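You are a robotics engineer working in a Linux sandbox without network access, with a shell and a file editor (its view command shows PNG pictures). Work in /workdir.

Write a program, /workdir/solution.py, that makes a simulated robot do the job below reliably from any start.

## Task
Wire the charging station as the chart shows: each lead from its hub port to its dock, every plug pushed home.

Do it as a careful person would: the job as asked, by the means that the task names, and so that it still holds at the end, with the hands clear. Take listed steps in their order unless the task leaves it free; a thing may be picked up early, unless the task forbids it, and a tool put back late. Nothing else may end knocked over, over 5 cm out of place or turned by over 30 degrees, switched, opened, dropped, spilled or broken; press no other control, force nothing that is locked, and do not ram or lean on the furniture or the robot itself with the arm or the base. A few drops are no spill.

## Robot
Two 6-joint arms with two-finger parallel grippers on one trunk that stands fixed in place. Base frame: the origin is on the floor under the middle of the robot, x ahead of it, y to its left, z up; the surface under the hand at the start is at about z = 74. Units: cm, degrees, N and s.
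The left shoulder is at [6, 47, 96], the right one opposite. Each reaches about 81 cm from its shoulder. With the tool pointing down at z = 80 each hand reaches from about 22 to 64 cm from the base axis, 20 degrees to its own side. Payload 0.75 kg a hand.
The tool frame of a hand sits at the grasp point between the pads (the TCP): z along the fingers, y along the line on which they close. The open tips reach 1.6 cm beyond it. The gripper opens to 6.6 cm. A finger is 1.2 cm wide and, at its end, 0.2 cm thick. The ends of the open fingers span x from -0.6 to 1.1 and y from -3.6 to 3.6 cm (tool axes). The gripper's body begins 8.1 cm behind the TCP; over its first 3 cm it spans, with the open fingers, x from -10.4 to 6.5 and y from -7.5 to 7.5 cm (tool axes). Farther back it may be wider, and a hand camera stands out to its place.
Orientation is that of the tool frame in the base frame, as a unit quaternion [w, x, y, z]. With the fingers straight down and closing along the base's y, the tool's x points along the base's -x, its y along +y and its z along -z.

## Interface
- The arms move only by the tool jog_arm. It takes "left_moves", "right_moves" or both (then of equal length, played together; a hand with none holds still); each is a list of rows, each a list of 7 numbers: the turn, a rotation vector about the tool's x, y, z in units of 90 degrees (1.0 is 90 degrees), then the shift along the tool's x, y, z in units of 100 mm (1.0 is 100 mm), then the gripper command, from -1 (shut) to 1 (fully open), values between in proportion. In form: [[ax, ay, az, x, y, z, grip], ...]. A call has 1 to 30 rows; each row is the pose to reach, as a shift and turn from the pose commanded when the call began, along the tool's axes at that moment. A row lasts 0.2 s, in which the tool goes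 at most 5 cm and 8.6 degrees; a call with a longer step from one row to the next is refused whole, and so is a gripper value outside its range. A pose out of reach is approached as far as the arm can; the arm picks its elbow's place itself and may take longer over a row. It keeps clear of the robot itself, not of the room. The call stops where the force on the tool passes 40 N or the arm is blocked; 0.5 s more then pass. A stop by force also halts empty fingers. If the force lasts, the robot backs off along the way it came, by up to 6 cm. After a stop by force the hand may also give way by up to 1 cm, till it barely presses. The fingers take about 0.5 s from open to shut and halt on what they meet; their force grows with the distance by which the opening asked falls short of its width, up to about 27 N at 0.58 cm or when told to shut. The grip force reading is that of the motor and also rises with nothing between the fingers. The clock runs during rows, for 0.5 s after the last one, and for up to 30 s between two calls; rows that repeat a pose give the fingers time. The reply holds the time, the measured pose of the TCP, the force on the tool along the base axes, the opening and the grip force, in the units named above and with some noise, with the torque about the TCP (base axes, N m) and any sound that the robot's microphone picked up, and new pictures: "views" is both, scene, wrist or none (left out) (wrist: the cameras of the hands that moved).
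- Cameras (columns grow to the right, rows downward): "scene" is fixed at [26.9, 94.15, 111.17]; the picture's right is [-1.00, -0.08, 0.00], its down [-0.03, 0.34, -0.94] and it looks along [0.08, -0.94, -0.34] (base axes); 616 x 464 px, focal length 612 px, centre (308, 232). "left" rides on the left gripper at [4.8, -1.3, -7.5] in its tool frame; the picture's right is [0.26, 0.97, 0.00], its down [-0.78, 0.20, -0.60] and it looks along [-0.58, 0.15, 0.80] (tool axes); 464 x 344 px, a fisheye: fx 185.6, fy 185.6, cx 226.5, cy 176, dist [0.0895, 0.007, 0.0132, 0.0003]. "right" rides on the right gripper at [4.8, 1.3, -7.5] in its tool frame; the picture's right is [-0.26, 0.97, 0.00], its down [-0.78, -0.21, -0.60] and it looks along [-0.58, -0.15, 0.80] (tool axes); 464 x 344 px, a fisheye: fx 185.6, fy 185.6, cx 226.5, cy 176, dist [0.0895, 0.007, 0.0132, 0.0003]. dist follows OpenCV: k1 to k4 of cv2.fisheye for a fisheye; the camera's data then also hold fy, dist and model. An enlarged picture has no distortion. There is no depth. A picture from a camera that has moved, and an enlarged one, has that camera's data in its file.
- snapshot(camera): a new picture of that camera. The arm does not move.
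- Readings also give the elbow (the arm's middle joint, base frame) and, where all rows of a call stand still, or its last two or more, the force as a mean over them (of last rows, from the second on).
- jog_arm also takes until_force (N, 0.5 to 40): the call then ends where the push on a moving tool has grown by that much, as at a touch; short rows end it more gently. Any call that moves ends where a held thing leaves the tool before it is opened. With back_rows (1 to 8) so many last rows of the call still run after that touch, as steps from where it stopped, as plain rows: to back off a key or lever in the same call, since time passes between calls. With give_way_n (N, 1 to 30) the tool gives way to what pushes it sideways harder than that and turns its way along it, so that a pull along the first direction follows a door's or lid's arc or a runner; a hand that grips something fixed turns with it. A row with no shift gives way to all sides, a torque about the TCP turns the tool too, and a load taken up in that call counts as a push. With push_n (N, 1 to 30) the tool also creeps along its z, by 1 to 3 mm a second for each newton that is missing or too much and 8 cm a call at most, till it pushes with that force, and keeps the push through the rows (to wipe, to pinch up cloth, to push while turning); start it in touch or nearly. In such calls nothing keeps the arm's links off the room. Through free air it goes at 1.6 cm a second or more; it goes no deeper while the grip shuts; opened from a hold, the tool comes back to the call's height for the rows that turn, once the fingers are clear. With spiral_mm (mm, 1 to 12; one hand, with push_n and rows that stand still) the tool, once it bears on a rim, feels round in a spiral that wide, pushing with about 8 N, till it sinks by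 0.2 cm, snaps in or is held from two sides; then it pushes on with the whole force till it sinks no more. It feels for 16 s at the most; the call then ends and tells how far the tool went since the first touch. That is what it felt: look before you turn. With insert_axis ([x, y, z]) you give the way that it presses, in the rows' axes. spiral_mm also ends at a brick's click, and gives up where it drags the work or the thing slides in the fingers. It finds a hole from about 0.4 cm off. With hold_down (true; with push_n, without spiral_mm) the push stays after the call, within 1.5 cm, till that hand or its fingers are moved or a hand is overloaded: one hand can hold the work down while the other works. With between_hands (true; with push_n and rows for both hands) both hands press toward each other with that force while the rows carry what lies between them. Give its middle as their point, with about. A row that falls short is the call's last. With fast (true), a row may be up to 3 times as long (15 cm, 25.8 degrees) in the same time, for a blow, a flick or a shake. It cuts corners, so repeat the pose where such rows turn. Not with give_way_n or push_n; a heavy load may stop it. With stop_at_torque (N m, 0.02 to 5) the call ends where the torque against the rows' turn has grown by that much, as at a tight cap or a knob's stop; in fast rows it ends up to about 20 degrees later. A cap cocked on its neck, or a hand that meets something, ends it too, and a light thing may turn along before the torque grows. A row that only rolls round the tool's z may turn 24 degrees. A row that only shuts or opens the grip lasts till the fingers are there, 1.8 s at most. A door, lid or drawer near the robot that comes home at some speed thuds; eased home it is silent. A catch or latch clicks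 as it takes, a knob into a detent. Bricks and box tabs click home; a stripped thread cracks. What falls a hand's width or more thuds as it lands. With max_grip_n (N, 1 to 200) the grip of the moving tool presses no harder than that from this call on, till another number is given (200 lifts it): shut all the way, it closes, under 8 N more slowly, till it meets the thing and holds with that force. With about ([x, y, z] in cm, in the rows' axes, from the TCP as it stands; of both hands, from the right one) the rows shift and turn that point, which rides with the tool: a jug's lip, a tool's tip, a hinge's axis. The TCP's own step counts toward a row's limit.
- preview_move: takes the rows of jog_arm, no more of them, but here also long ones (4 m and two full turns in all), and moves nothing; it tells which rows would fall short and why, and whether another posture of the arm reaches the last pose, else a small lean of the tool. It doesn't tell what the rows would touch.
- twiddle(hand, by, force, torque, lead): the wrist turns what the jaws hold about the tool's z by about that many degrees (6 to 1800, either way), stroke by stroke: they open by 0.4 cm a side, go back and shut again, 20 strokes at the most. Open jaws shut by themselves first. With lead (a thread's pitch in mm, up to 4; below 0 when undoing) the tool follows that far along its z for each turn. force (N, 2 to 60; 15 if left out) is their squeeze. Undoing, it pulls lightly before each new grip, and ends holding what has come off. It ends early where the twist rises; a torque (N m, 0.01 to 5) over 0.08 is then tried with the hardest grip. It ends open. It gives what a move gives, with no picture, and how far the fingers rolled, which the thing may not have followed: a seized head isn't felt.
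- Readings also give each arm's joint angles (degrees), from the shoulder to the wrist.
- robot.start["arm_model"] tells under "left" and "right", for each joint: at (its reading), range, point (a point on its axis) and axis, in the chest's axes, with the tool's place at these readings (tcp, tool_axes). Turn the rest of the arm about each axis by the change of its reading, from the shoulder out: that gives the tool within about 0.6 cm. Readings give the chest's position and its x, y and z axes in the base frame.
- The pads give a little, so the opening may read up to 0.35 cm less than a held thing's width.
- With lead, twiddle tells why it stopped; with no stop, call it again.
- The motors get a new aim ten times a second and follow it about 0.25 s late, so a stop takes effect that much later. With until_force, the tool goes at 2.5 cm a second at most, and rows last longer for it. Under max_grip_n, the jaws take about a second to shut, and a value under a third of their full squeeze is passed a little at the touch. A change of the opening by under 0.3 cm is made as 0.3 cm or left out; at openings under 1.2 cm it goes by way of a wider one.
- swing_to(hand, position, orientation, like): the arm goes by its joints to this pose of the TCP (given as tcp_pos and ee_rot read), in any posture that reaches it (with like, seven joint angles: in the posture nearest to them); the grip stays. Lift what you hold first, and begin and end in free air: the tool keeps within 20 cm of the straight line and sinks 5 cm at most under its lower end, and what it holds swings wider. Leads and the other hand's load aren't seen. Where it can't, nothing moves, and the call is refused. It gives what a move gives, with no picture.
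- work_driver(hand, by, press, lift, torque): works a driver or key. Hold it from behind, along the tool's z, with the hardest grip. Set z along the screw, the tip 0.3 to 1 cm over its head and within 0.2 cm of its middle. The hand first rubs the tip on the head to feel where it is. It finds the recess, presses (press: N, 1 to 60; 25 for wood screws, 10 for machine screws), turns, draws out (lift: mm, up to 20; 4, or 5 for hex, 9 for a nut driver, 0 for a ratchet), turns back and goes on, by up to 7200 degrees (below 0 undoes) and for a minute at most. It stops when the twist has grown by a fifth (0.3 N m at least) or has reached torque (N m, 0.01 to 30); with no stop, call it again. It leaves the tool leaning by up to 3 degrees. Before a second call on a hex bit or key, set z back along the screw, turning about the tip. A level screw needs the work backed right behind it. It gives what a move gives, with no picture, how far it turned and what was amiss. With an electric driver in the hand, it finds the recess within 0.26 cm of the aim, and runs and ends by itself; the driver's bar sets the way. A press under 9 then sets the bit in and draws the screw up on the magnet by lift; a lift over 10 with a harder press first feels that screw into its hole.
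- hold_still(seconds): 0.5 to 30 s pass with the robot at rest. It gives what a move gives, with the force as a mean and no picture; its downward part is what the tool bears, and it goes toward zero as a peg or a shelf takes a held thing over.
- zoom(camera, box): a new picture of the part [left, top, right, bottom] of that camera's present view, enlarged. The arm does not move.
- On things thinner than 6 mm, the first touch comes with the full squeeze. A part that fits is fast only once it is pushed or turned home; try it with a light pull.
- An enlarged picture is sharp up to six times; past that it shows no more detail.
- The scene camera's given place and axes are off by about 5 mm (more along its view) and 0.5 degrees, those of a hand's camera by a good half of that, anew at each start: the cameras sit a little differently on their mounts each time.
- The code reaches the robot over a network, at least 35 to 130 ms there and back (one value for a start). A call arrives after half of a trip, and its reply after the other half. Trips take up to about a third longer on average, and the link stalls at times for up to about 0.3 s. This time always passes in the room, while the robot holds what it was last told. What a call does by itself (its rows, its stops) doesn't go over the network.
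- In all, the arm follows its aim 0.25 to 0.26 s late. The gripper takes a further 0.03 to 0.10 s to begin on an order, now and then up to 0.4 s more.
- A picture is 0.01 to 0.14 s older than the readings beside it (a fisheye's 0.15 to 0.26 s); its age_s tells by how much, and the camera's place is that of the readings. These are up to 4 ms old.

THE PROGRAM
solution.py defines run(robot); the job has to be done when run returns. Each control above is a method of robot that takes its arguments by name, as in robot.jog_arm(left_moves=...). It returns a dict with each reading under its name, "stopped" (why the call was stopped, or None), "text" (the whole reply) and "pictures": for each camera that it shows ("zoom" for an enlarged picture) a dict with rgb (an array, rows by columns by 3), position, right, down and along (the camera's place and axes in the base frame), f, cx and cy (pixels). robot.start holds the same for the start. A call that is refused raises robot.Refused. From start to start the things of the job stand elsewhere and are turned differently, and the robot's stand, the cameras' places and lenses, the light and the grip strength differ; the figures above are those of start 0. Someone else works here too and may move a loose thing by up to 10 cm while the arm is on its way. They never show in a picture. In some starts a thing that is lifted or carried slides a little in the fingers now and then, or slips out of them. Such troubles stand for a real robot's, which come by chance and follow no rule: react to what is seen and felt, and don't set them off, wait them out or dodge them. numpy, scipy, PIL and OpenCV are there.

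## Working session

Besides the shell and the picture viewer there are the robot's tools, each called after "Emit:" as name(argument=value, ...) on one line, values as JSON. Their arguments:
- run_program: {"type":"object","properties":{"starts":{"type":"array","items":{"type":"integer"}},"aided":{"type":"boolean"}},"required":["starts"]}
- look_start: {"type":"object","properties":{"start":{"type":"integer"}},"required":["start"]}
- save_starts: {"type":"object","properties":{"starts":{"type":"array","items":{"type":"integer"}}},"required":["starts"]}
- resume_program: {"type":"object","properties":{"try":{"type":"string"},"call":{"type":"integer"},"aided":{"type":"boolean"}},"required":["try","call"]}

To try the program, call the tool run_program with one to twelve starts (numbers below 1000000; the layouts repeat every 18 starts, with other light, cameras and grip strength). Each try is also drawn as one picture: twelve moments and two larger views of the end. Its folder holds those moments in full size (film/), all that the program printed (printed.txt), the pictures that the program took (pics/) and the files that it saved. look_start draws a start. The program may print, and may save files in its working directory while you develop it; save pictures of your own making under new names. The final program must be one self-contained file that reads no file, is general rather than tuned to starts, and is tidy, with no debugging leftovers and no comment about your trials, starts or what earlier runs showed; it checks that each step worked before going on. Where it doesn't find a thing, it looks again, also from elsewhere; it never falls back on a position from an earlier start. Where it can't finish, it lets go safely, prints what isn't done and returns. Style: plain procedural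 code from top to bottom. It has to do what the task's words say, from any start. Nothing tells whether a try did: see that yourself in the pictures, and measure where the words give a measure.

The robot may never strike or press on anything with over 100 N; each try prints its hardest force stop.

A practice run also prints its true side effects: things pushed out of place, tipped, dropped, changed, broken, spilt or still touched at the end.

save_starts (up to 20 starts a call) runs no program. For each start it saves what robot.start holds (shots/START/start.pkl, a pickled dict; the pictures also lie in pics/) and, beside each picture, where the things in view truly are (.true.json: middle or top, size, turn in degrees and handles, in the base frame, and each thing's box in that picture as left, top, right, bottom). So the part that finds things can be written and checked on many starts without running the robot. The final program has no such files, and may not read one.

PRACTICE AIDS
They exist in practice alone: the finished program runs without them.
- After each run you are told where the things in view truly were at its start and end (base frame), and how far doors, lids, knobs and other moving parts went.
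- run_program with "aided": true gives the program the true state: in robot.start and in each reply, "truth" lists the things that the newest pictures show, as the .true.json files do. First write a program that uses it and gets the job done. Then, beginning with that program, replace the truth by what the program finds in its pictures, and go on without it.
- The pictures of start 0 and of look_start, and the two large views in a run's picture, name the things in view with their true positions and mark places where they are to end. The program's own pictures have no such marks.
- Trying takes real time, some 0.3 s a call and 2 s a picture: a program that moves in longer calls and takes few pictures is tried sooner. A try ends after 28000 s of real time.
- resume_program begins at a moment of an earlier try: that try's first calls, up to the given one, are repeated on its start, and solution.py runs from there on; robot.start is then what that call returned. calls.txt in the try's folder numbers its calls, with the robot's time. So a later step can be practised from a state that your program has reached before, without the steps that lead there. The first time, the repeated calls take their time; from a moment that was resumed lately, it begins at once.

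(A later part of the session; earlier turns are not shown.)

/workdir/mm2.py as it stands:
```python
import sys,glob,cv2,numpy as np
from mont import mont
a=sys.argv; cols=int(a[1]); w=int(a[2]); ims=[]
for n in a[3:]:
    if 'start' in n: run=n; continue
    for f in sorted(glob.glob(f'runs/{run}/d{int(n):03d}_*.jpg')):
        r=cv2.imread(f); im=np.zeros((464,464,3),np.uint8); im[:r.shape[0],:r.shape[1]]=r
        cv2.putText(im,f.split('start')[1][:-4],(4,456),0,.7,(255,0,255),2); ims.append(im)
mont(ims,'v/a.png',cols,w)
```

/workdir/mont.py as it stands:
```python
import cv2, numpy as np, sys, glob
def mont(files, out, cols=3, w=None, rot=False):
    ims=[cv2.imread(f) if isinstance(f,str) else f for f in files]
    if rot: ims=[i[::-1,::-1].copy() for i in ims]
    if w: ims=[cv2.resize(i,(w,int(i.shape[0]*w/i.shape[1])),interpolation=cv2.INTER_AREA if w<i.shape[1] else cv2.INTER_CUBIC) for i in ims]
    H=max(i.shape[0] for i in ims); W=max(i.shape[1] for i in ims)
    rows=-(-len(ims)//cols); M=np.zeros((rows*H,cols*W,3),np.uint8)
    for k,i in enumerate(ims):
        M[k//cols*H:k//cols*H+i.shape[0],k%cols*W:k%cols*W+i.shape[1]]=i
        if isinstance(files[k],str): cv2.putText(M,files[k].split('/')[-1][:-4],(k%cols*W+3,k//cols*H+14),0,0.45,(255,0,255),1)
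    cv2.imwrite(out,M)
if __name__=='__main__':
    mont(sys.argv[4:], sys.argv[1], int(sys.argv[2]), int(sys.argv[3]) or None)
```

```bash
cd /workdir && cat src/p5.py
```

```text
# ---------------------------------------------------------------- where a plug can be taken

def axes_to_take(plug):
    """A plug's axes without their roll, and without their tilt unless it clearly stands nose down."""
    tilt = np.degrees(np.arcsin(-plug.R[2, 0]))
    return turn('ZY', [heading_of(plug.R), tilt if tilt > 15 else 0])


def lying_at(plug):
    R = axes_to_take(plug)
    return np.r_[plug.p[:2], TABLE + 0.5 - R[2, 0]], R


def room_at_port(hand, job, grip):
    return room_at(hand, job.port[hand.side], job.axes, grip, job.lean[hand.side])


def direct_route(job, p, R):
    """A hand and pitch that can take a plug from this pose to its port, if there are any."""
    routes = []
    for hand in job.hands:
        def room(pitch):
            grip = grip_for(job.kind, pitch)
            return min(room_at(hand, p, R, grip), room_at_port(hand, job, grip) + 1)

        pitch, spare = best_pitch(room)
        if spare > 2:
            routes.append(SimpleNamespace(hand=hand, pitch=pitch, direct=True, merit=min(spare, 6) - job.lever[hand.side] / 4))
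    return max(routes, key=lambda route: route.merit, default=None)


def best_place(hand, job, grip, places, spare):
    """The cheapest of these (cost, place) at which the hand can lay a plug down."""
    return next(((cost, place) for cost, place in places if room_at(hand, place, job.axes, grip) > spare), None)


def table_route(hands, job, p, R, places):
    """A hand and pitch that can take a plug from this pose to one of these places on the table."""
    routes = []
    for hand, pitch in product(hands, range(-25, 50, 10)):
        grip = grip_for(job.kind, pitch)
        spare = room_at(hand, p, R, grip)
        choice = best_place(hand, job, grip, places, 3) if spare > 0 else None
        if choice:
            merit = min(spare, 6) - 10 * choice[0] - 0.04 * abs(pitch - 25)
            routes.append(SimpleNamespace(hand=hand, pitch=pitch, direct=False, merit=merit))
    return max(routes, key=lambda route: route.merit, default=None)


def clutter(pic, mask, p, R, along, across):
    """The share of a patch, given round a plug's pose, that is covered by a mask."""
    a, b = (v.reshape(1, -1, 1) for v in np.meshgrid(along, across))
    return sample(mask, project(pic, p + a * R[:, 0] + b * R[:, 1])).mean()


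def other_leads(pic, colour):
    return np.any([mask for other, mask in pic.lead.items() if other != colour], 0)


def rate_places(views, job, places, start):
    """Add to the cost of each (cost, place) what speaks against laying a plug there: other leads, its lead's
    other plug, having been laid there before, and the way. Gives them cheapest first."""
    shunned = [spot.p for spot in job.spots if np.linalg.norm(spot.p - start) > 4]
    rated = []
    for cost, place in places:
        if not job.mate.home or np.linalg.norm(place - job.mate.p) < 32:
            pic = min(views, key=lambda pic: np.linalg.norm(pic.at - place))
            others = other_leads(pic, job.colour)
            cost += (8 * clutter(pic, others, place, job.axes, np.arange(-5, 2, 0.25), np.arange(-3, 3.1, 0.25))
                     + 3 * clutter(pic, others, place, job.axes, np.arange(-8, 3, 0.25), np.arange(-5, 5.1, 0.25))
                     + sum(np.exp(-(np.linalg.norm(p - place) / 6) ** 2) for p in shunned)
                     + sum(np.exp(-(np.linalg.norm(p - place) / 3) ** 2) for p in job.laid_at)
                     + job.mate.home * np.exp(-((place[1] - job.mate.p[1]) / 3.5) ** 2))
            rated.append((cost + 0.01 * np.linalg.norm(place - start), place))
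    return sorted(rated, key=lambda choice: choice[0])


def table_places(jobs):
    """Places on the table in front of the row, up to a little beyond its ends."""
    ports = np.array([job.p for job in jobs])
    return [np.array([ports[:, 0].mean() - back, y, TABLE + 0.5]) for back in (6, 9, 12, 15)
            for y in np.arange(ports[:, 1].min() - 15, ports[:, 1].max() + 16, 2.5)]


def in_loop(job, p, margin):
    """Whether the job's lead, once it is in both its ports, would lie on or round this place."""
    low, high = sorted([job.p[1], job.mate.p[1]])
    return low - margin < p[1] < high + margin and p[0] > job.p[0] - 20 - margin


def relay_places(jobs, views, job, plug):
    """Places from which one hand can take the plug to its port, best even if its cable swings it round when it is let go."""
    if job.relays is None:
        swings = [([0, shift, 0], job.axes @ turn('z', angle)) for shift, angle in ((1.5, 45), (1, 25), (-1, -25), (-1.5, -45))]
        job.relays = [(0.35 * sum(not direct_route(job, place + shift, R) for shift, R in swings), place)
                      for place in table_places(jobs) if abs(place[1] - job.p[1]) < 32 and direct_route(job, place, job.axes)]
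    return rate_places(views, job, job.relays, plug.p)


def obstructs(job, other, p, margin):
    """Whether the other job's plug, lying at p, is in the way of the job's lead. A dock end is so from farther off
    if it lies near the row, as its hub end would later drag it in under the job's plug."""
    if other.kind != 'wide' and p[0] > job.p[0] - 4 - margin:
        margin += 20
    return in_loop(job, p, margin)


def aside_places(jobs, views, job, plug):
    """Places that are not in the way of the leads that are laid before this one."""
    earlier = [other for other in jobs if other.turn < job.turn]
    return rate_places(views, job, [(0, place) for place in table_places(jobs)
                                    if not any(obstructs(other, job, place, 7.5) for other in earlier)], plug.p)


def route_to_port(hands, jobs, views, job, plug):
    """Straight to the port if one hand can do that, or else to a place from where one can."""
    route = None if plug.on_edge else direct_route(job, *lying_at(plug))
    return route or table_route(hands, job, *lying_at(plug), relay_places(jobs, views, job, plug))


def route_aside(hands, jobs, views, job, plug):
    return table_route(hands, job, *lying_at(plug), aside_places(jobs, views, job, plug))


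# ---------------------------------------------------------------- finding plugs

def leads_of(jobs):
    """The jobs in pairs: the hub end and the dock end of each lead."""
    return [(job, job.mate) for job in jobs if job.kind == 'wide']


def note_plugs(jobs, views):
    """Give each job what looks like the loose plugs of its lead, the likeliest for its own first."""
    for lead in leads_of(jobs):
        seated = [job.p - [1.4, 0, 0] for job in lead if job.home]
        spots = []
        for pic in views if len(seated) < 2 else []:
            low, high = (lead[0].p[0] - 30, pic.at[1] - 38), (lead[0].p[0] + 8, pic.at[1] + 38)
            spots += [spot for spot in spot_plugs(pic, lead[0], low, high, TABLE + 0.5)
                      if all(np.linalg.norm(np.cross(unit(spot.middle - pic.at), p - pic.at)) > 3 for p in seated)]
        spots = distinct(spots, 3.5)
        for job in lead:
            job.spots = sorted(spots, key=lambda spot: spot.match[job.mate.kind] - spot.match[job.kind] - 2 * min(spot.score, 0.68))
        if spots: note('spots', lead[0].colour, [(g.middle[:2].round().tolist(), round(heading_of(g.R)), [round(float(v), 2) for v in g.match.values()]) for g in lead[0].spots])  #D
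    for pic in views: show(pic, 'leads')  #D


def look_over(hands, jobs):
    """Park both hands and note the loose plugs that they see. Gives their pictures."""
    make_way(hands, None)
    views = [wide_view(hand) for hand in hands]
    note_plugs(jobs, views)
    return views


def identify(pic, wanted, near, radius):
    """The plug of a wanted job that lies within radius of near; its outline tells which it is.
    Most plugs lie flat, but one may lie on its edge or stand nose down."""
    job, doubt = wanted[0], np.array([6, 8, 15, 1, 1, 0.8])
    found = []
    for spot in spot_plugs(pic, job, near - radius, near + radius, near[2])[:3]:
        fits = []
        for on_edge, tilt in ((False, 0), (True, 0), (False, 25), (False, 50)):
            if all(fit.share < 0.8 for fit in fits):
                R = spot.R @ turn('y', tilt)
                p = spot.middle + unit(pic.at - spot.middle) * tilt / 25 + 1.4 * R[:, 0]
                for end in (job, job.mate):
                    shape = end.kind + ' on edge' * on_edge
                    if shape in BODY:
                        fits.append(fit_plug(pic, job.colour, shape, p, R, doubt * (1 + tilt / 25), pic.finger[1] | pic.finger[-1]))
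                        fits[-1].job, fits[-1].on_edge = end, on_edge
        note('   fits', round(float(spot.score), 2), [(f.shape, round(f.length, 1), round(f.share, 2)) for f in fits], [(f.p.round(2), Rotation.from_matrix(f.R).as_euler('ZYX', degrees=True).round()) for f in fits if f.length == max(g.length for g in fits)][0])  #D
        best = max(fits, key=lambda fit: fit.length - 1.5 * fit.on_edge)
        redraw(pic, job.colour, best)  #D
        if best.length > 3.5 and any(best.job is end for end in wanted):
            found.append(best)
    return min(found, key=lambda plug: np.linalg.norm(middle_of(plug) - near) - 0.5 * plug.length, default=None)


def middle_of(plug):
    return plug.p - 1.4 * plug.R[:, 0]


def examine(hands, wanted, spot, router):
    """Look at a spot from near by. If a wanted plug lies there, gives it, as seen by the hand
    that is to take it, and its route."""
    plug, looker = SimpleNamespace(p=spot.p, R=spot.R, job=wanted[0], on_edge=False), None
    for _ in range(3):
        route = router(plug.job, plug)
        if route is None:
            return None
        if route.hand is looker:
            break
        looker = route.hand
        make_way(hands, looker)
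        rise(looker, TABLE + 8)
        looker.opening, looker.lean = FULL_GAP, looker.usual_lean
        p, R = lying_at(plug)
        if not try_going(looker, *tool_for(p + 8 * UP, R, grip_for(plug.job.kind, route.pitch)), rest=2):
            return None
        pic = close_view(looker, 190, p - 1.4 * R[:, 0])
        plug = identify(pic, wanted, p - 1.4 * R[:, 0], 6)
        show(pic, 'plug')  #D
        if plug is None:
            return None
    return plug, route


def find_plug(hands, jobs, job, router):
    """Examine the spots that may be the job's plug; if none is, look over the table from other places."""
    middle = np.mean([other.p for other in jobs], 0)
    for back, y, pitch in ((None, 0, 0), (17, 0, -10), (8, 42, 10), (8, -42, 10), (18, 28, -10), (18, -28, -10), (4, 15, 25), (4, -15, 25)):
        if back:
            hand = nearer(hands, middle[1] + y)
            make_way(hands, hand)
            rise(hand, TABLE + 9)
            if not try_going(hand, [middle[0] - back, middle[1] + y, TABLE + 20], tool_axes(pitch), rest=2):
                continue
            note_plugs(jobs, [wide_view(hand)])
        for spot in job.spots[:2]:
            found = examine(hands, [job], spot, router)
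            if found:
                return found
    raise Setback('the plug was not found within reach')


# ---------------------------------------------------------------- picking up and putting down

def box_clearance(hand, job, p, R, opening):
    """How far the fingers, opened that wide at this pose, stay from the hub and the docks."""
    points = p + np.vstack([on_finger(FINGER_POINTS, opening, side) for side in (-1, 1)]) @ R.T
    gaps = []
    for box in job.boxes:
        x, y, z = ((points - box.at.get(hand.side, box.p)) @ job.axes).T
        gaps.append(np.max([-x, x - 6.7, np.abs(y) - (9 if box.kind == 'wide' else 4.5), z - 1.8], 0).min())
    return min(gaps)


def hemmed_in(pic, plug):
    """Whether another lead runs close along a plug, or over it."""
    length, width, height = BODY[plug.shape]
    others = other_leads(pic, plug.job.colour)
    beside = max(np.mean([clutter(pic, others, plug.p, plug.R, [along], side * (width / 2 + np.arange(-0.3, 0.7, 0.05))) > 0.1
                          for along in np.arange(-length, 0, 0.2)]) for side in (-1, 1))
    over = clutter(pic, others, plug.p + 0.3 * UP, plug.R, np.arange(-length - 2.5, -0.3, 0.05), [0])
    if any(job.home and np.linalg.norm(job.p - [3, 0, 2] - middle_of(plug)) < 6 for job in plug.job.jobs):
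        over = max(over, *(clutter(pic, others, plug.p + z * UP, plug.R, np.arange(-length - 1, 0.8, 0.05), [0]) for z in (1.1, 1.9)))
    note('   hemmed', round(beside, 2), round(over, 2))  #D
    return beside > 0.7 or over > 0.04


def rate_hold(pic, cables, p, R, shape):
    """A hold on a thing at p, with the room on either side chosen so that the fingers meet the least of these cables."""
    _, width, height = BODY[shape]

    def crowding(side, room):
        across = side * np.arange(width / 2 + 0.1, width / 2 + room + 0.45, 0.1)
        met = sum(weight * clutter(pic, cables, p + z * UP, R, np.linspace(-0.9, 0.8, 9), across)
                  for z, weight in ((0.25 - height / 2, 1), (0.25 + height / 2, 0.3)))
        return met * (room + 0.35) - 0.02 * room

    left, right = (min((0.25, 0.45, 0.8), key=partial(crowding, side)) for side in (1, -1))
    return SimpleNamespace(p=p + (left - right) / 2 * R[:, 1], R=R, shape=shape, opening=width + left + right,
                           cost=crowding(1, left) + crowding(-1, right))


def hold_on_body(pic, plug, pitch, backs=(1.1, 1.4, 1.7, 2.0, 2.3)):
    """The best hold on a plug at one of these distances behind its front."""
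    length, width, height = BODY[plug.shape]
    cables = pic.lead[plug.job.colour].astype(np.uint8)
    block = np.array(list(product((0.2, -length - 0.2), (-0.5 * width - 0.15, 0.5 * width + 0.15), (-0.6 * height, 0.6 * height))))
    neck = np.array(list(product([-length - 2], (-0.45, 0.45), (-0.45, 0.45))))
    cv2.fillConvexPoly(cables, cv2.convexHull(project(pic, plug.p + np.vstack([block, neck]) @ plug.R.T).astype(np.int32)), 0)
    cables |= other_leads(pic, plug.job.colour)
    R, holds = axes_to_take(plug), []
    for back in backs:
        hold = rate_hold(pic, cables, plug.p - back * R[:, 0], R, plug.shape)
        hold.back, hold.pitch = back, pitch
        holds.append(hold)
    return min(holds, key=lambda hold: hold.cost + 0.03 * abs(hold.back - 1.7))


def trace_cable(pic, plug):
    """Poses along the cable behind a plug, a centimetre apart."""
    likely = pic.lead[plug.job.colour] + 0.5 * other_leads(pic, plug.job.colour)
    p, R = plug.p - 3.8 * plug.R[:, 0], turn('z', heading_of(plug.R))
    poses = []
    for _ in range(8):
        R = R @ turn('z', max(range(-24, 25, 3), key=lambda bend: clutter(
            pic, likely, p, R @ turn('z', bend), np.arange(-2.5, 0, 0.2), (-0.2, 0, 0.2)) - 0.002 * abs(bend)))
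        p = p - R[:, 0]
        poses.append((p, R))
    return poses


def hold_on_cable(hand, pic, plug, pitch):
    """The best hold on a plug's cable, if there is one: in reach, clear of the boxes and of other leads,
    and behind any that lie over it."""
    own, others = pic.lead[plug.job.colour], other_leads(pic, plug.job.colour)
< truncated lines 300-481 >
...).round(2), hand.force)  #D
    let_go(hand)


def let_go(hand):
    relax(hand)
    set_fingers(hand, min(hand.gap + 1.3, FULL_GAP))
    go(hand, hand.pos + [-1, 0, 6], true_axes(hand), step=1.5)


# ---------------------------------------------------------------- plugging in

def sight_port(hand, job, grip, radius):
    """Measure the port and the held plug in one picture. Gives the grip, and the line of sight to the port
    if that was seen."""
    check_hold(hand)
    port = job.port[hand.side]
    pic = close_view(hand, 140, port + UP, hand.pos + true_axes(hand) @ (grip[0] - 3 * grip[1][:, 0]))
    grip = measure_grip(hand, job, grip, pic)
    spot, clear = find_port(pic, port, job.axes, job.kind, radius)
    p, R, score = fit_edges(pic, job.edges, spot if clear > 4 else port, job.axes, (8, 5, 3, 2), [0.6] * 3 + [0.5] * 3, 0.05)
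    fit_edges(pic, job.edges, p, R, (2,), doubt=[.001] * 6); show(pic, 'port', port=port, grip=grip, axes=job.axes)  #D
    note('   port', (p - port).round(2), rotvec(R @ job.axes.T).round(1), round(score, 2), round(clear, 1), (spot - p).round(2))  #D
    if grip is None:
        raise Setback('the plug sits askew in the fingers')
    if score < 0.55:
        return grip, None
    job.port[hand.side] = straighten(hand, p, R, job.axes)
    return grip, unit(p - pic.at)


def depth_in(hand, job, grip):
    """How far the held plug's tip is beyond the face of its box."""
    return job.axes[:, 0] @ (hand.pos + true_axes(hand) @ grip[0] - job.port[hand.side]) + TIP[job.kind] - FACE


def in_line(hand, job, grip):
    """The tool's pose in which the held plug keeps its tip where it is, but points straight at its box."""
    tip = hand.pos + true_axes(hand) @ (grip[0] + TIP[job.kind] * grip[1][:, 0])
    return tool_for(tip - TIP[job.kind] * job.axes[:, 0], job.axes, grip)


def drive_home(hand, job, grip, line=None):
    """Push along the port with rising force until the plug snaps in, or proves to stand on the face.
    Once its tip is in, the hand keeps to that line. What the waist cannot give is made up for by
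    pushing outward from the shoulder; that may cock the plug, so each such push is followed by a straight one."""
    way, depths = job.axes[:, 0], []
    reach = job.port[hand.side] - hand.shoulder
    hand.heard.discard('snap')
    for force in (3, 6, 9, 12, 15, 18, 20, 22, 24, 26, 19, 29, 19, 32, 19):
        p, R = line or in_line(hand, job, grip)
        outward = np.sign(reach[1]) * max(force * abs(reach[1]) - 97 * STIFFNESS[0] * WAIST_GIVE, 0) / reach[0]
        press(hand, p + way * (way @ (hand.pos - p) + 0.1), R, job.axes @ [force, outward, 0])
        depths.append(depth_in(hand, job, grip))
        note('      f', force, round(depths[-1], 2), standoff(hand, job, grip)[1:].round(2), hand.force, hand.gap)  #D
        if line is None and depths[-1] > 0.15:
            line = in_line(hand, job, grip)
        on_face = force >= 15 and depths[-1] < min(depths[-3] + 0.04, 0.28 if force >= 20 else 0.12)
        astray = line is not None and np.linalg.norm(np.cross(way, hand.pos - line[0])) > 0.5
        if 'snap' in hand.heard or on_face or astray or depths[-1] > TIP[job.kind] + 0.35:
            break
    return depths[-1]


def plug_in(hand, job, grip):
    """Line the held plug up with its port and push it in; after a miss, look again and aim anew.
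    Tells whether it snapped home."""
    def tool_at(gap, y=0.0, z=0.0):
        return tool_for(job.port[hand.side] + job.axes @ [FACE - TIP[job.kind] - gap, y, z], job.axes, grip)

    aside, bias = -hand.sign, np.zeros(3)
    hand.lean = job.lean[hand.side]
    go(hand, *tool_at(5.5, 0.8 * aside, 3.0), step=3)
    for gap, y, z in ((3.4, 0.7, 0.5), (3.9, 1.8, 0.4), (3.9, -0.4, 0.4), (4.2, 0.9, -0.4), (3.4, 2.8, 1.5), (3.4, 0.7, 2)):
        go(hand, *tool_at(gap, y * aside, z), step=1.5, rest=2)
        grip, sight = sight_port(hand, job, grip, 1.8)
        if sight is not None:
            break
    else:
        job.baffled = hand
        raise Setback('the port could not be made out')
    for nudge in np.array([(0, 0), (0, 0), (0, 1), (0, -1), (1, 0), (-1, 0), (0, 2), (0, -2)]) * 0.13:
        go(hand, *tool_at(2.0, 0.4 * aside, 0.05), step=1, rest=2)
        grip, nearer_sight = sight_port(hand, job, grip, 0.6)
        sight = sight if nearer_sight is None else nearer_sight
        y, z = bias[1:] + nudge
        job.user = hand
        for gap in (1.2, 0.7, 0.4, 0.18, 0.0):
            go(hand, *tool_at(gap - bias[0], y, z), step=1)
            note('      at', gap, round(depth_in(hand, job, grip), 2), standoff(hand, job, grip)[1:].round(2))  #D
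        depth = drive_home(hand, job, grip)
        note('   RESULT', job.colour, job.kind, hand.side, 'snap' if 'snap' in hand.heard else 'stuck' if depth > 0.28 else 'miss', round(depth, 2))  #D
        if 'snap' in hand.heard or depth > 0.28:
            return 'snap' in hand.heard
        bias = job.axes.T @ sight / (job.axes[:, 0] @ sight) * np.clip(depth, -0.3, 0.3)
        relax(hand)
        go(hand, *tool_at(1.0, y, z), step=0.7)
        go(hand, *tool_at(3.0, 0.7 * aside, 0.4), step=1.5)
    job.baffled = hand
    raise Setback('the plug did not find its port')


def inspect(hands, job):
    """Look at a port from above. Gives the plug in it, if there is one, with how far it stands out."""
    hand = job.user
    make_way(hands, hand)
    rise(hand, TABLE + 8)
    hand.lean, hand.opening = job.lean[hand.side], FULL_GAP
    port = job.port[hand.side]
    pic = look_down_on(hand, port - [2.5, 0, 0], [1, 0, 6.5], 170)
    return seated_plug(pic, job, port)


def seated_plug(pic, job, port):
    plug = identify(pic, [job], port - [1.4, 0, 0], 2.5)
    show(pic, 'inspect', port=port, axes=job.axes)  #D
    if plug is None or abs(plug.p[1] - port[1]) > 1.5 or abs(plug.p[2] - port[2]) > 0.55 or angle_between(plug.R, job.axes) > 25:
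        return None
    p, R, score = max((fit_edges(pic, job.edges, plug.p + [out, 0, 0], job.axes, (8, 5, 3, 2), (1.5, 1.5, 1.5, 0.3, 0.05, 0.03), 0.05)
                       for out in (-0.1, 0.25, 0.6)), key=lambda fit: fit[2])
    fit_edges(pic, job.edges, p, R, (2,), doubt=[.001] * 6)  #D
    sight, off = R.T @ unit(plug.p - pic.at), R.T @ (plug.p - p)
    plug.out = FACE - (off[0] - sight[0] * off[2] / sight[2])
    note('   inspect', job.colour, job.kind, (p - port).round(2), round(score, 2), off.round(2), 'out', round(plug.out, 2)); show(pic, 'inspect', port=port, axes=job.axes)  #D
    return plug if score > 0.4 and plug.out < TIP[job.kind] + 0.2 else None


def set_straight(hand, plug):
    """Grip a plug that sticks in its port and turn it into line. Gives the grip, and that pose of the tool."""
    job = plug.job
    pitch, _ = best_pitch(lambda pitch: room_at(hand, plug.p, job.axes, grip_for(job.kind, pitch)))
    hand.opening = BODY[job.kind][1] + 2.2
    seen, pic = look_closely(hand, plug, pitch)
    hold = hold_on_body(pic, seen, pitch, backs=(1.7, 2.0))
    if not close_on(hand, hold):
        raise Setback('the plug did not come between the fingers by itself')
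    grip = grip_in(seen, hold)
    line, sag = in_line(hand, job, grip), hand.sag
    go(hand, *line, step=0.3)
    hand.sag = sag
    return grip, line


def push_again(hand, plug):
    """Set a plug straight that stands out of its port, and push it home."""
    drive_home(hand, plug.job, *set_straight(hand, plug))
    note('   AGAIN', plug.job.colour, plug.job.kind, hand.heard)  #D
    plug.job.home = 'snap' in hand.heard or plug.out < 0.15
    let_go(hand)


# ---------------------------------------------------------------- the job

def survey(hands):
    for hand in hands:
        for spot in ([30, 33 * hand.sign, TABLE + 24], [34, 42 * hand.sign, TABLE + 20]):
            go(hand, spot, tool_axes(-8), rest=2)
            if calibrate_camera(hand):
                break
    hub = find_hub(hands)
    for hand in hands:
        hand.perch = np.array([hub.p[0] - 13, hub.p[1] + 29 * hand.sign, TABLE + 31])
    for hand in hands:
        if hand.side not in hub.at and abs(hub.p[1] - hand.shoulder[1]) < 55:
            study(hands, hand, hub, ['wide'])
    docks = find_docks(hands, hub)
    for hand in hands:
        leans = [rotvec(box.lean[hand.side]) for box in [hub] + docks if hand.side in box.lean]
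        hand.usual_lean = from_rotvec(np.median(leans or [np.zeros(3)], 0))
        note('leans', hand.side, np.round(leans, 1).tolist())  #D
    jobs = plan_jobs(hands, hub, docks, read_chart(hands, hub, docks))
    look_over(hands, jobs)
    return in_order(jobs)


def in_order(jobs):
    """Put the plugs in an order in which the leads do not get hooked round each other. First come the
    leads that lie near their ports and will not cross: all their dock ends, which draws them apart, then
    their hub ends. The other leads are then laid over them one by one."""
    def way(lead):
        spots = [spot.p[1] for spot in lead[0].spots[:2]]
        return abs(np.mean(spots) - (lead[0].p[1] + lead[1].p[1]) / 2) if spots else 25

    first, later = [], []
    for lead in sorted(leads_of(jobs), key=way):
        crossing = any(in_loop(other, job.p, 0) for other, _ in first for job in lead)
        (later if crossing else first).append(lead)
    for number, lead in [(0, lead) for lead in first] + list(enumerate(later, 1)):
        lead[0].turn = lead[1].turn = number
    first.sort(key=lambda lead: lead[1].p[1])
    return [dock for _, dock in first] + [hub for hub, _ in first] + [job for lead in later for job in lead]


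def in_the_way(jobs, job, checked):
    """Loose plugs of later leads over which the job's lead would be laid, the farthest from the hub first."""
    spots = [(other, spot) for other in jobs if other.turn > job.turn and not other.home and other.tries < MOST_TRIES
             for spot in other.spots[:1] if spot.score > 0.6 and obstructs(job, other, spot.middle, 4.5)
             and all(colour != other.colour or np.linalg.norm(spot.p - p) > 2.5 for colour, p in checked)]
    middle = np.mean([other.p[1] for other in jobs])
    return sorted(spots, key=lambda item: -abs(item[1].p[1] - middle))


def work_on(hands, jobs, job, checked):
    """One step toward getting the job's plug home: clear its way, bring it nearer, or plug it in."""
    if job.baffled:
        hand, job.baffled = job.baffled, None
        study(hands, hand, job.box, [job.kind])
        locate_port(job, [hand])
    if job.user:
        plug = inspect(hands, job)
        if plug is None:
            job.user = None
        else:
            push_again(job.user, plug)
        return

    views = look_over(hands, jobs)
    for other, spot in in_the_way(jobs, job, checked):
        found = examine(hands, [end for end in (other, other.mate) if not end.home], spot, partial(route_aside, hands, jobs, views))
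        if found and obstructs(job, found[0].job, middle_of(found[0]), 5.5):
            plug, route = found
            note('aside', plug.job.colour, plug.shape, route.hand.side, route.pitch, plug.p.round(1), round(heading_of(plug.R)))  #D
            plug, grip, _ = pick(route.hand, plug, route.pitch)
            put_down(route.hand, plug.job, grip, aside_places(jobs, views, plug.job, plug))
            return
        checked.append((other.colour, spot.p))

    plug, route = find_plug(hands, jobs, job, partial(route_to_port, hands, jobs, views))
    note('route', route.hand.side, route.pitch, plug.shape, plug.p.round(1), round(heading_of(plug.R)), route.direct)  #D
    plug, grip, sound = pick(route.hand, plug, route.pitch)
    if sound and route.direct and room_at_port(route.hand, job, grip) > -0.5:
        job.home = plug_in(route.hand, job, grip)
        let_go(route.hand)
    else:
        put_down(route.hand, job, grip, relay_places(jobs, views, job, plug))


def clear_hands(hands):
    """Lower whatever is held to the table, let go and lift the hands clear."""
    for hand in hands:
        for failures in range(3):
            try:
                if hand.opening == 0:
                    at_row = hand.pos[0] > hand.perch[0] + 8.5
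                    if holding(hand) and hand.pos[2] > TABLE + 2.5 and not at_row and not failures:
                        go(hand, np.r_[hand.pos[:2], TABLE + 2.2], true_axes(hand), step=1)
                    let_go(hand)
                park(hand)
                break
            except (Setback, hand.robot.Refused) as trouble:
                print('While clearing the', hand.side, 'hand:', trouble)


def attempt(hands, name, step, *arguments):
    """Carry out a step and give its result. After a setback, report it and clear the hands."""
    try:
        return step(hands, *arguments)
    except (Setback, hands[0].robot.Refused) as trouble:
        print(f'{name}: {trouble}')
        note('SETBACK', trouble)  #D
        clear_hands(hands)
        return None


def confirm(hands, job, tolerance):
    """See that a plug is still home. If it has been drawn askew, set it straight, once, and look again."""
    plug = inspect(hands, job)
    job.home = plug is not None and plug.out < tolerance
    if job.home and not job.righted and abs(heading_of(job.axes.T @ plug.R)) > 4.5:
        note('   RIGHTING', job.name, round(heading_of(job.axes.T @ plug.R), 1))  #D
        job.righted = True
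        set_straight(job.user, plug)
        let_go(job.user)
        confirm(hands, job, tolerance)


def pop_heard(hands):
    return any('pop' in hand.heard for hand in hands)


def check_all(hands, jobs):
    """Look at every plug that went home, more strictly after a pop, and over again if one is heard meanwhile.
    A plug that has come out is open once more."""
    for _ in range(3):
        tolerance = 0.3 if pop_heard(hands) else 0.6
        for hand in hands:
            hand.heard.clear()
        for job in sorted((job for job in jobs if job.home), key=lambda job: job.p[1]):
            attempt(hands, job.name, confirm, job, tolerance)
        clear_hands(hands)
        if not pop_heard(hands):
            return


def next_job(jobs):
    return next((job for job in jobs if not job.home and job.tries < MOST_TRIES + 2 * bool(job.user)), None)


def run(robot):
    hands = [new_hand(robot, side) for side in ('left', 'right')]
    for _ in range(3):
        jobs = attempt(hands, 'the survey', survey)
        if jobs:
            break
    else:
        print('Not done: no lead is connected, as the station could not be made out.')
        save_log()  #D
        return

    checked = []
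    while job := next_job(jobs):
        note('JOB', job.name, job.tries, clock())  #D
        attempt(hands, job.name, work_on, jobs, job, checked)
        job.tries += 1
        if next_job(jobs) is None or pop_heard(hands):
            check_all(hands, jobs)

    missing = [job.name for job in jobs if not job.home]
    print('Not done: ' + '; '.join(missing) if missing else 'All plugs are home.')
    note('END', missing, clock()); save_log()  #D
```

```bash
cd /workdir && sed -n 296,485p src/p5.py; ls runs/043_start128 | head
```

```text
def hold_on_cable(hand, pic, plug, pitch):
    """The best hold on a plug's cable, if there is one: in reach, clear of the boxes and of other leads,
    and behind any that lie over it."""
    own, others = pic.lead[plug.job.colour], other_leads(pic, plug.job.colour)
    holds = []
    for back, (p, R) in enumerate(trace_cable(pic, plug), 5):
        seen, covered = (clutter(pic, mask, p, R, np.arange(-0.5, 0.5, 0.1), [0]) for mask in (own, others))
        if covered > 0.25:
            for hold in holds:
                hold.cost += 0.3
        hold = rate_hold(pic, others, np.r_[p[:2], TABLE + 0.25], R, 'cable')
        hold.back = back
        hold.pitch, room = best_pitch(lambda pitch: room_at(hand, hold.p, R, grip_for('cable', pitch, 0)),
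                                      pitch - 3 * (back - 1.6), range(-25, 50, 5))
        clearance = box_clearance(hand, plug.job, *tool_for(hold.p, R, grip_for('cable', hold.pitch, 0)), hold.opening)
        note('      cable', back, p.round(1), round(heading_of(R)), round(seen, 2), round(covered, 2), round(hold.cost, 2), hold.opening, hold.pitch, round(room, 1), round(clearance, 1))  #D
        mark(pic, p)  #D
        if seen > 0.8 and room > 0 and clearance > 0.7:
            holds.append(hold)
    return min(holds, key=lambda hold: hold.cost + 0.01 * hold.back, default=None)


def look_closely(hand, plug, pitch, back=1.6, height=2.8, size=130):
    """Hover over a lead that far behind its plug's front. Gives the plug as seen from there, and the picture."""
    for _ in range(3):
        p, R = tool_for(plug.p, axes_to_take(plug), grip_for(plug.shape, pitch, back))
        go(hand, p + height * UP, R, step=2.5, rest=2)
        pic = close_view(hand, size, plug.p - back * plug.R[:, 0])
        guess, plug = plug, identify(pic, [plug.job], middle_of(plug), 4)
        show(pic, 'near')  #D
        if plug is None:
            raise Setback('the plug is no longer where it was seen')
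        if np.linalg.norm(plug.p - guess.p) < 1.2 and angle_between(plug.R, guess.R) < 15:
            break
    return plug, pic


def close_on(hand, hold):
    """Lower the fingers round a hold and shut them, gently at first, and a little higher if their tips stick on the table.
    If their gap shows that they have caught more or less than that, they open and rise again. Tells whether they hold it."""
    _, width, height = BODY[hold.shape]
    p, R = tool_for(hold.p, hold.R, grip_for(hold.shape, hold.pitch, 0))
    hand.opening = hold.opening
    go(hand, p + 1.6 * UP, R, step=0.5)
    lower(hand, p, R)
    set_fingers(hand, 0, GENTLE_GRIP)
    note('   grip', hold.shape, hold.back, round(hold.opening - width, 2), round(hold.cost, 2), 'down', (hand.pos - p).round(2), hand.force, 'gap', round(hand.gap - width, 2), hand.squeeze, _LOG['t'])  #D
    if hand.gap > width + 0.1 and hand.force[2] > 4:
        relax(hand)
        go(hand, np.r_[p[:2], hand.pos[2] + 0.05], R)
        set_fingers(hand, 0, GENTLE_GRIP)
        note('   grip', hold.shape, 'True', (hand.pos - p).round(2), hand.force, 'gap', round(hand.gap - width, 2), hand.squeeze, _LOG['t'])  #D
    if min(width, height) - 0.3 < hand.gap < width + 0.12:
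        set_fingers(hand, 0)
        check_hold(hand)
        return True
    set_fingers(hand, hold.opening)
    go(hand, p + 3 * UP, R, step=1)
    return False


def grip_in(plug, hold):
    """The plug's pose in the tool frame that is to be expected of a hold."""
    tilt = np.degrees(np.arcsin(hold.R[2, 0]) - np.arcsin(plug.R[2, 0]))
    p, R = grip_for(plug.shape, hold.pitch, hold.back)
    return p, R if hold.shape == 'cable' else R @ turn('y', tilt)


def take_by_body(hand, plug, pitch, fussy):
    """Grip a plug's body, unless it lies too near a box or, when fussy, among other leads.
    If a cable runs across its tip, draw it back from under that, so that the cable is not lifted with it."""
    hand.opening = BODY[plug.shape][1] + 2.2
    clearance = box_clearance(hand, plug.job, *tool_for(*lying_at(plug), grip_for(plug.shape, pitch)), hand.opening)
    note('   clearance', round(clearance, 1), fussy)  #D
    if clearance < 0.7:
        return None
    plug, pic = look_closely(hand, plug, pitch)
    hold = hold_on_body(pic, plug, pitch)
    if (fussy and hemmed_in(pic, plug)) or not close_on(hand, hold):
        return None
    if clutter(pic, np.any(list(pic.lead.values()), 0), plug.p, plug.R, np.arange(0.6, 2, 0.05), [0]) > 0.2:
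        note('   DRAW BACK')  #D
        try_going(hand, hand.pos + 0.3 * UP - 2 * hold.R[:, 0], true_axes(hand), step=1)
    return plug, hold


def take_by_cable(hand, plug, pitch):
    """Grip the cable behind a plug, by which it can be carried to a freer place."""
    hand.opening = FULL_GAP
    rise(hand, TABLE + 8)
    hover, _ = best_pitch(lambda pitch: room_at(hand, plug.p + 3 * UP, axes_to_take(plug), grip_for(plug.shape, pitch, 5)),
                          pitch, range(-25, 50, 5))
    plug, pic = look_closely(hand, plug, hover, back=5, height=6, size=230)
    hold = hold_on_cable(hand, pic, plug, pitch)
    if hold is None:
        return None
    mark(pic, hold.p, 9); show(pic, 'near')  #D
    hand.opening = hold.opening
    go(hand, *tool_for(hold.p + 4 * UP, hold.R, grip_for('cable', hold.pitch, 0)), step=2)
    return (plug, hold) if close_on(hand, hold) else None


def take_hold(hand, plug, pitch):
    """Grip a plug by its body if that lies free. If not, or if that has failed here twice, try its cable first.
    Gives the plug as last seen, and the hold."""
    failures = sum(np.linalg.norm(p - plug.p) < 1.5 for p in plug.job.picked_at)
    plug.job.picked_at.append(plug.p)
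    taken = (failures % 3 < 2 and take_by_body(hand, plug, pitch, fussy=True)
             or take_by_cable(hand, plug, pitch) or take_by_body(hand, plug, pitch, fussy=False))
    if not taken:
        raise Setback('the lead did not come between the fingers by itself')
    return taken


def holding(hand):
    return hand.opening == 0 and hand.gap > 0.12


def check_hold(hand):
    if not holding(hand):
        raise Setback('the plug is not in the fingers')


def pitch_of(grip):
    return np.degrees(np.arctan2(grip[1][2, 0], -grip[1][0, 0]))


def measure_grip(hand, job, grip, pic):
    """Where the plug sits in the fingers. The pads fix its side position and two of its turns."""
    R = true_axes(hand)
    fits = []
    for slide, tilt in ((0, 0), (0.5, 0), (-0.5, 0), (0, 15), (0, -15)):
        if all(fit.share < 0.6 for fit in fits):
            axes = R @ tool_axes(pitch_of(grip) + tilt).T
            fits.append(fit_plug(pic, job.colour, job.kind, hand.pos + R @ (grip[0] * [1, 0, 1]) + slide * axes[:, 0], axes,
                                 np.array([0.7, 5, 0.7, 0.4, 0.04, 0.25]), pic.finger[-hand.sign]))
    plug = max(fits, key=lambda fit: fit.length)
    grip = R.T @ (plug.p - hand.pos), R.T @ plug.R
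    note('   held', grip[0].round(2), Rotation.from_matrix(tool_axes(0) @ grip[1]).as_euler('ZYX', degrees=True).round(1), round(plug.length, 1), round(plug.share, 2), hand.gap, hand.squeeze, len(fits))  #D
    return grip if plug.length > 2.5 else None


def pick(hand, plug, pitch):
    """Take a plug off the table. Gives the plug as last seen, its grip, and whether that is fit for plugging in."""
    plug, hold = take_hold(hand, plug, pitch)
    grip = grip_in(plug, hold)
    go(hand, hand.pos + 5 * UP - [hand.pos[0] > plug.job.p[0] - 8, 0, 0], true_axes(hand), step=2, rest=2)
    check_hold(hand)
    if hand.gap < BODY[plug.job.kind][1] - 0.28:
        note('   unsound', hand.gap, hand.squeeze)  #D
        return plug, grip, False
    pic = close_view(hand, 100, hand.pos + true_axes(hand) @ (grip[0] - 1.6 * grip[1][:, 0]))
    measured = measure_grip(hand, plug.job, grip, pic)
    show(pic, 'held')  #D
    return plug, measured or grip, measured is not None and -8 < pitch_of(measured) < 52


def carry_round(hand, job, grip):
    """Bring a plug toward its lead's other end by way of the table's front. That draws its cable
    out from under any lead that it has slid beneath, instead of hooking it round that lead."""
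    p, R = hand.pos + true_axes(hand) @ grip[0], true_axes(hand) @ grip[1]
    for share, turned in ((0.2, 0.1), (0.7, 0.6)):
        axes = blend((p, R), (p, job.axes), turned)[1]
        y = p[1] + share * (job.mate.p[1] - p[1])
        poses = [tool_for(np.array([min(p[0], job.p[0] - back), y, TABLE + 5]), axes, grip) for back in (20, 18, 16, 14)]
        within_reach = [(at, tool) for at, tool in poses if leeway(hand, at, tool @ hand.lean.T) > 2]
        if within_reach:
            go(hand, *within_reach[0], step=2.5)


def put_down(hand, job, grip, places):
    """Lay the held plug at the best place in reach. One that is held by its flat sides is tipped over as it is let go."""
    choice = best_place(hand, job, grip, places, 2) or best_place(hand, job, grip, places, 0)
    if choice is None:
        raise Setback('there is no place in reach to lay the plug')
    place, axes, height = choice[1], job.axes, 0.0
    job.laid_at.append(place)
    if BODY['cable'][1] + 0.12 < hand.gap < BODY[job.kind][1] - 0.28:
        ways = [job.axes @ turn('x', roll) for roll in (40, -40)[::1 if job.tries % 2 else -1]]
        axes, height = max(ways, key=lambda R: min(room_at(hand, place, R, grip), 3)), 0.7
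    if job.mate.home and abs(hand.pos[1] - job.mate.p[1]) > 20 > abs(place[1] - job.mate.p[1]):
        carry_round(hand, job, grip)
    go(hand, *tool_for(place + 5 * UP, job.axes, grip), step=3)
    go(hand, *tool_for(place + 2 * UP, axes, grip), step=1.5)
    lower(hand, *tool_for(place + height * UP, axes, grip))
    note('   put', place.round(1), (hand.pos - tool_for(place, axes, grip)[0]).round(2), hand.force)  #D
    let_go(hand)


def let_go(hand):
calls.txt
d002_hub.jpg
d003_study.jpg
d004_study.jpg
d005_walk.jpg
d006_study.jpg
d007_walk.jpg
d008_study.jpg
d009_walk.jpg
d010_study.jpg
```

```bash
cd /workdir && ls runs/043_start128/film; cat build.py; cat src/debug.py
```

```text
00_0s.png
01_36s.png
02_64s.png
03_102s.png
04_143s.png
05_180s.png
06_251s.png
07_310s.png
08_427s.png
09_583s.png
10_648s.png
11_750s.png
# python3 build.py [final] : src/p*.py -> solution.py (with debug hooks unless final); dev.py always has the hooks
import sys, glob
text = ''.join(open(f).read() for f in sorted(glob.glob('/workdir/src/p?.py')))
dev = text + '\n' + open('/workdir/src/debug.py').read()
open('/workdir/dev.py', 'w').write(dev)
if 'final' in sys.argv:
    dev = ''.join(l for l in text.splitlines(True) if not l.rstrip().endswith('#D'))
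for extra in sys.argv[1:]:
    if extra.endswith('.py'): dev += open(extra).read()
open('/workdir/solution.py', 'w').write(dev)
import pickle as _pickle
_LOG = dict(pics=[], n=0)
DRAW = False
_TXT = open('notes.txt', 'w') if __name__ != 'dev' else None
np.set_printoptions(suppress=True, linewidth=200, legacy='1.25')
def note(*a): print(*a, file=_TXT, flush=True)
def trace(hand, reply):
    _LOG['t'] = reply['t']
    extra = [s[:140] for s in reply['text'].split('chest axes')[-1].split('\n')[1:] if s.strip() and 'so far' not in s]
    if extra: note('   >>', reply['t'], extra)
def keep(hand, shot, pic):
    pic.n = _LOG['n']; _LOG['n'] += 1
    pic.state = dict(side=hand.side, pos=hand.pos, read=hand.read, gap=hand.gap, lean=hand.lean.copy(), mount=hand.mount.copy())
    _LOG['pics'].append(pic.state)
def draw_edges(pic, edges, p, R, pixels, found):
    im = pic.raw[..., ::-1].astype(np.uint8).copy()
    for e in edges:
        a, b = project(pic, p + e[:6].reshape(2, 3) @ R.T).clip(-3000, 3000)
        cv2.line(im, tuple((a * 16).round().astype(int)), tuple((b * 16).round().astype(int)), (0, 255, 0), 1, cv2.LINE_AA, 4)
    for m, g in zip(pixels, found): cv2.circle(im, tuple(m.clip(-3000, 3000).round().astype(int)), 2, (255, 0, 0) if g > .3 else (0, 0, 255), -1)
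    pic.drawn = im
def draw_points(pic, pixels, misfit):
    im = getattr(pic, 'drawn', pic.raw[..., ::-1].astype(np.uint8)).copy()
    for q, e in zip(pixels, misfit): cv2.circle(im, tuple(int(round(a)) for a in q), 1, (0, 0, 0) if e > 50 else (255, 255, 0) if abs(e) < 0.02 else (255, 0, 255), -1)
    pic.drawn = im
def mark(pic, p, r=3):
    pic.drawn = getattr(pic, 'drawn', pic.raw[..., ::-1].astype(np.uint8)).copy()
    cv2.circle(pic.drawn, tuple(int(v) for v in project(pic, p).clip(-999, 999)), r, (255, 0, 0), 1)
def redraw(pic, colour, fit):
    fit_plug(pic, colour, fit.shape, fit.p, fit.R, np.full(6, 1e-4), pic.finger[1] | pic.finger[-1])
import time as _time
_T0 = _time.time()
def clock():
    save_log()
    if _LOG['t'] > LIMIT: raise SystemExit
    return f"t={_LOG['t']} real={_time.time() - _T0:.0f} cpu={_time.process_time():.0f}"
LIMIT = 1500
def standoff(hand, job, grip): return job.axes.T @ (hand.pos + true_axes(hand) @ grip[0] - job.port[hand.side])
def show(pic, tag, **more):
    pic.state.update(more)
    if _TXT is None: return
    note('   [pic', pic.n, tag + ']') if tag in ('plug', 'near', 'port', 'inspect') else None
    cv2.imwrite(f'd{pic.n:03d}_{tag}.jpg', getattr(pic, 'drawn', pic.raw[..., ::-1].astype(np.uint8)))
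def save_log(**more):
    _LOG.update(more); _pickle.dump(_LOG, open('log.pkl', 'wb'))
```

View /workdir/runs/043_start128/film/11_750s.png

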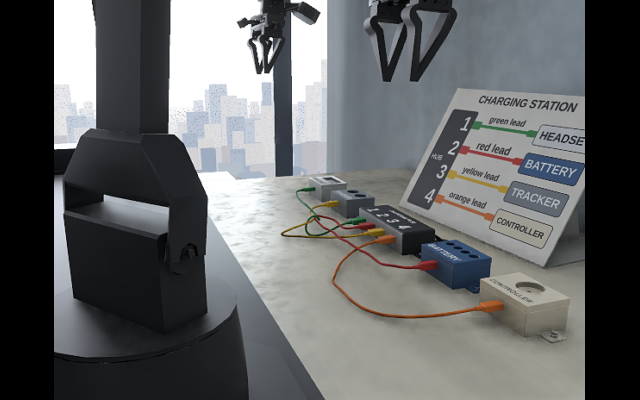

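```bash
cd /workdir && ls runs/043_start128 | grep -E "inspect|leads" | tail -30; grep -n "RIGHTING" -B6 -A22 runs/043_start128/notes.txt | cut -c1-220
```

```text
d047_leads.jpg
d050_leads.jpg
d051_leads.jpg
d057_leads.jpg
d058_leads.jpg
d064_leads.jpg
d065_leads.jpg
d071_leads.jpg
d072_leads.jpg
d076_leads.jpg
d077_leads.jpg
d083_leads.jpg
d084_leads.jpg
d088_leads.jpg
d089_leads.jpg
d095_leads.jpg
d096_leads.jpg
d102_leads.jpg
d103_leads.jpg
d107_leads.jpg
d108_leads.jpg
d114_inspect.jpg
d115_inspect.jpg
d116_inspect.jpg
d117_inspect.jpg
d118_inspect.jpg
d119_inspect.jpg
d120_inspect.jpg
d121_inspect.jpg
d123_inspect.jpg
501-   inspect yellow barrel [-0.02 -0.04 -0.08] 0.95 [-0.08  0.03  0.03] out 0.16
502-   [pic 120 inspect]
503-   fits 0.92 [('slim', 11.2, 1.0), ('wide', 3.8, 0.33)] (array([49.49, 39.29, 76.45]), array([ 9., -1.,  0.]))
504-   [pic 121 inspect]
505-   inspect green slim [ 0.09  0.16 -0.13] 0.79 [-0.01 -0.04 -0.05] out 0.13
506-   [pic 121 inspect]
507:   RIGHTING the green lead in its dock 8.7
508-   fits 0.94 [('slim', 10.6, 1.0), ('wide', 4.9, 0.44)] (array([49.47, 39.15, 76.55]), array([ 8., -0.,  0.]))
509-   [pic 122 near]
510-      low 0.8 [-0.05  0.12  0.75] [ 0.7 -0.7  1.2]
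511-      low 0.4 [-0.1   0.02  0.35] [-1.1 -0.3  2. ]
512-      low 0 [ 0.06 -0.09 -0.02] [ 0.1 -0.8  1.6]
513-   grip slim 1.7 1.6 -0.03 down [ 0.04 -0.01 -0.04] [-1.  -0.1  2.9] gap -0.05 5.4 738.2
514-   fits 0.93 [('slim', 11.2, 0.99), ('wide', 3.9, 0.34)] (array([49.46, 39.32, 76.46]), array([8., 0., 0.]))
515-   [pic 123 inspect]
516-   inspect green slim [ 0.07  0.18 -0.13] 0.77 [-0.01 -0.04 -0.05] out 0.14
517-   [pic 123 inspect]
518-END [] t=749.7 real=1437 cpu=90
```

```bash
cd /workdir && python3 mm2.py 2 600 043_start128 107 120 121 123
```

```text
(no output)
```

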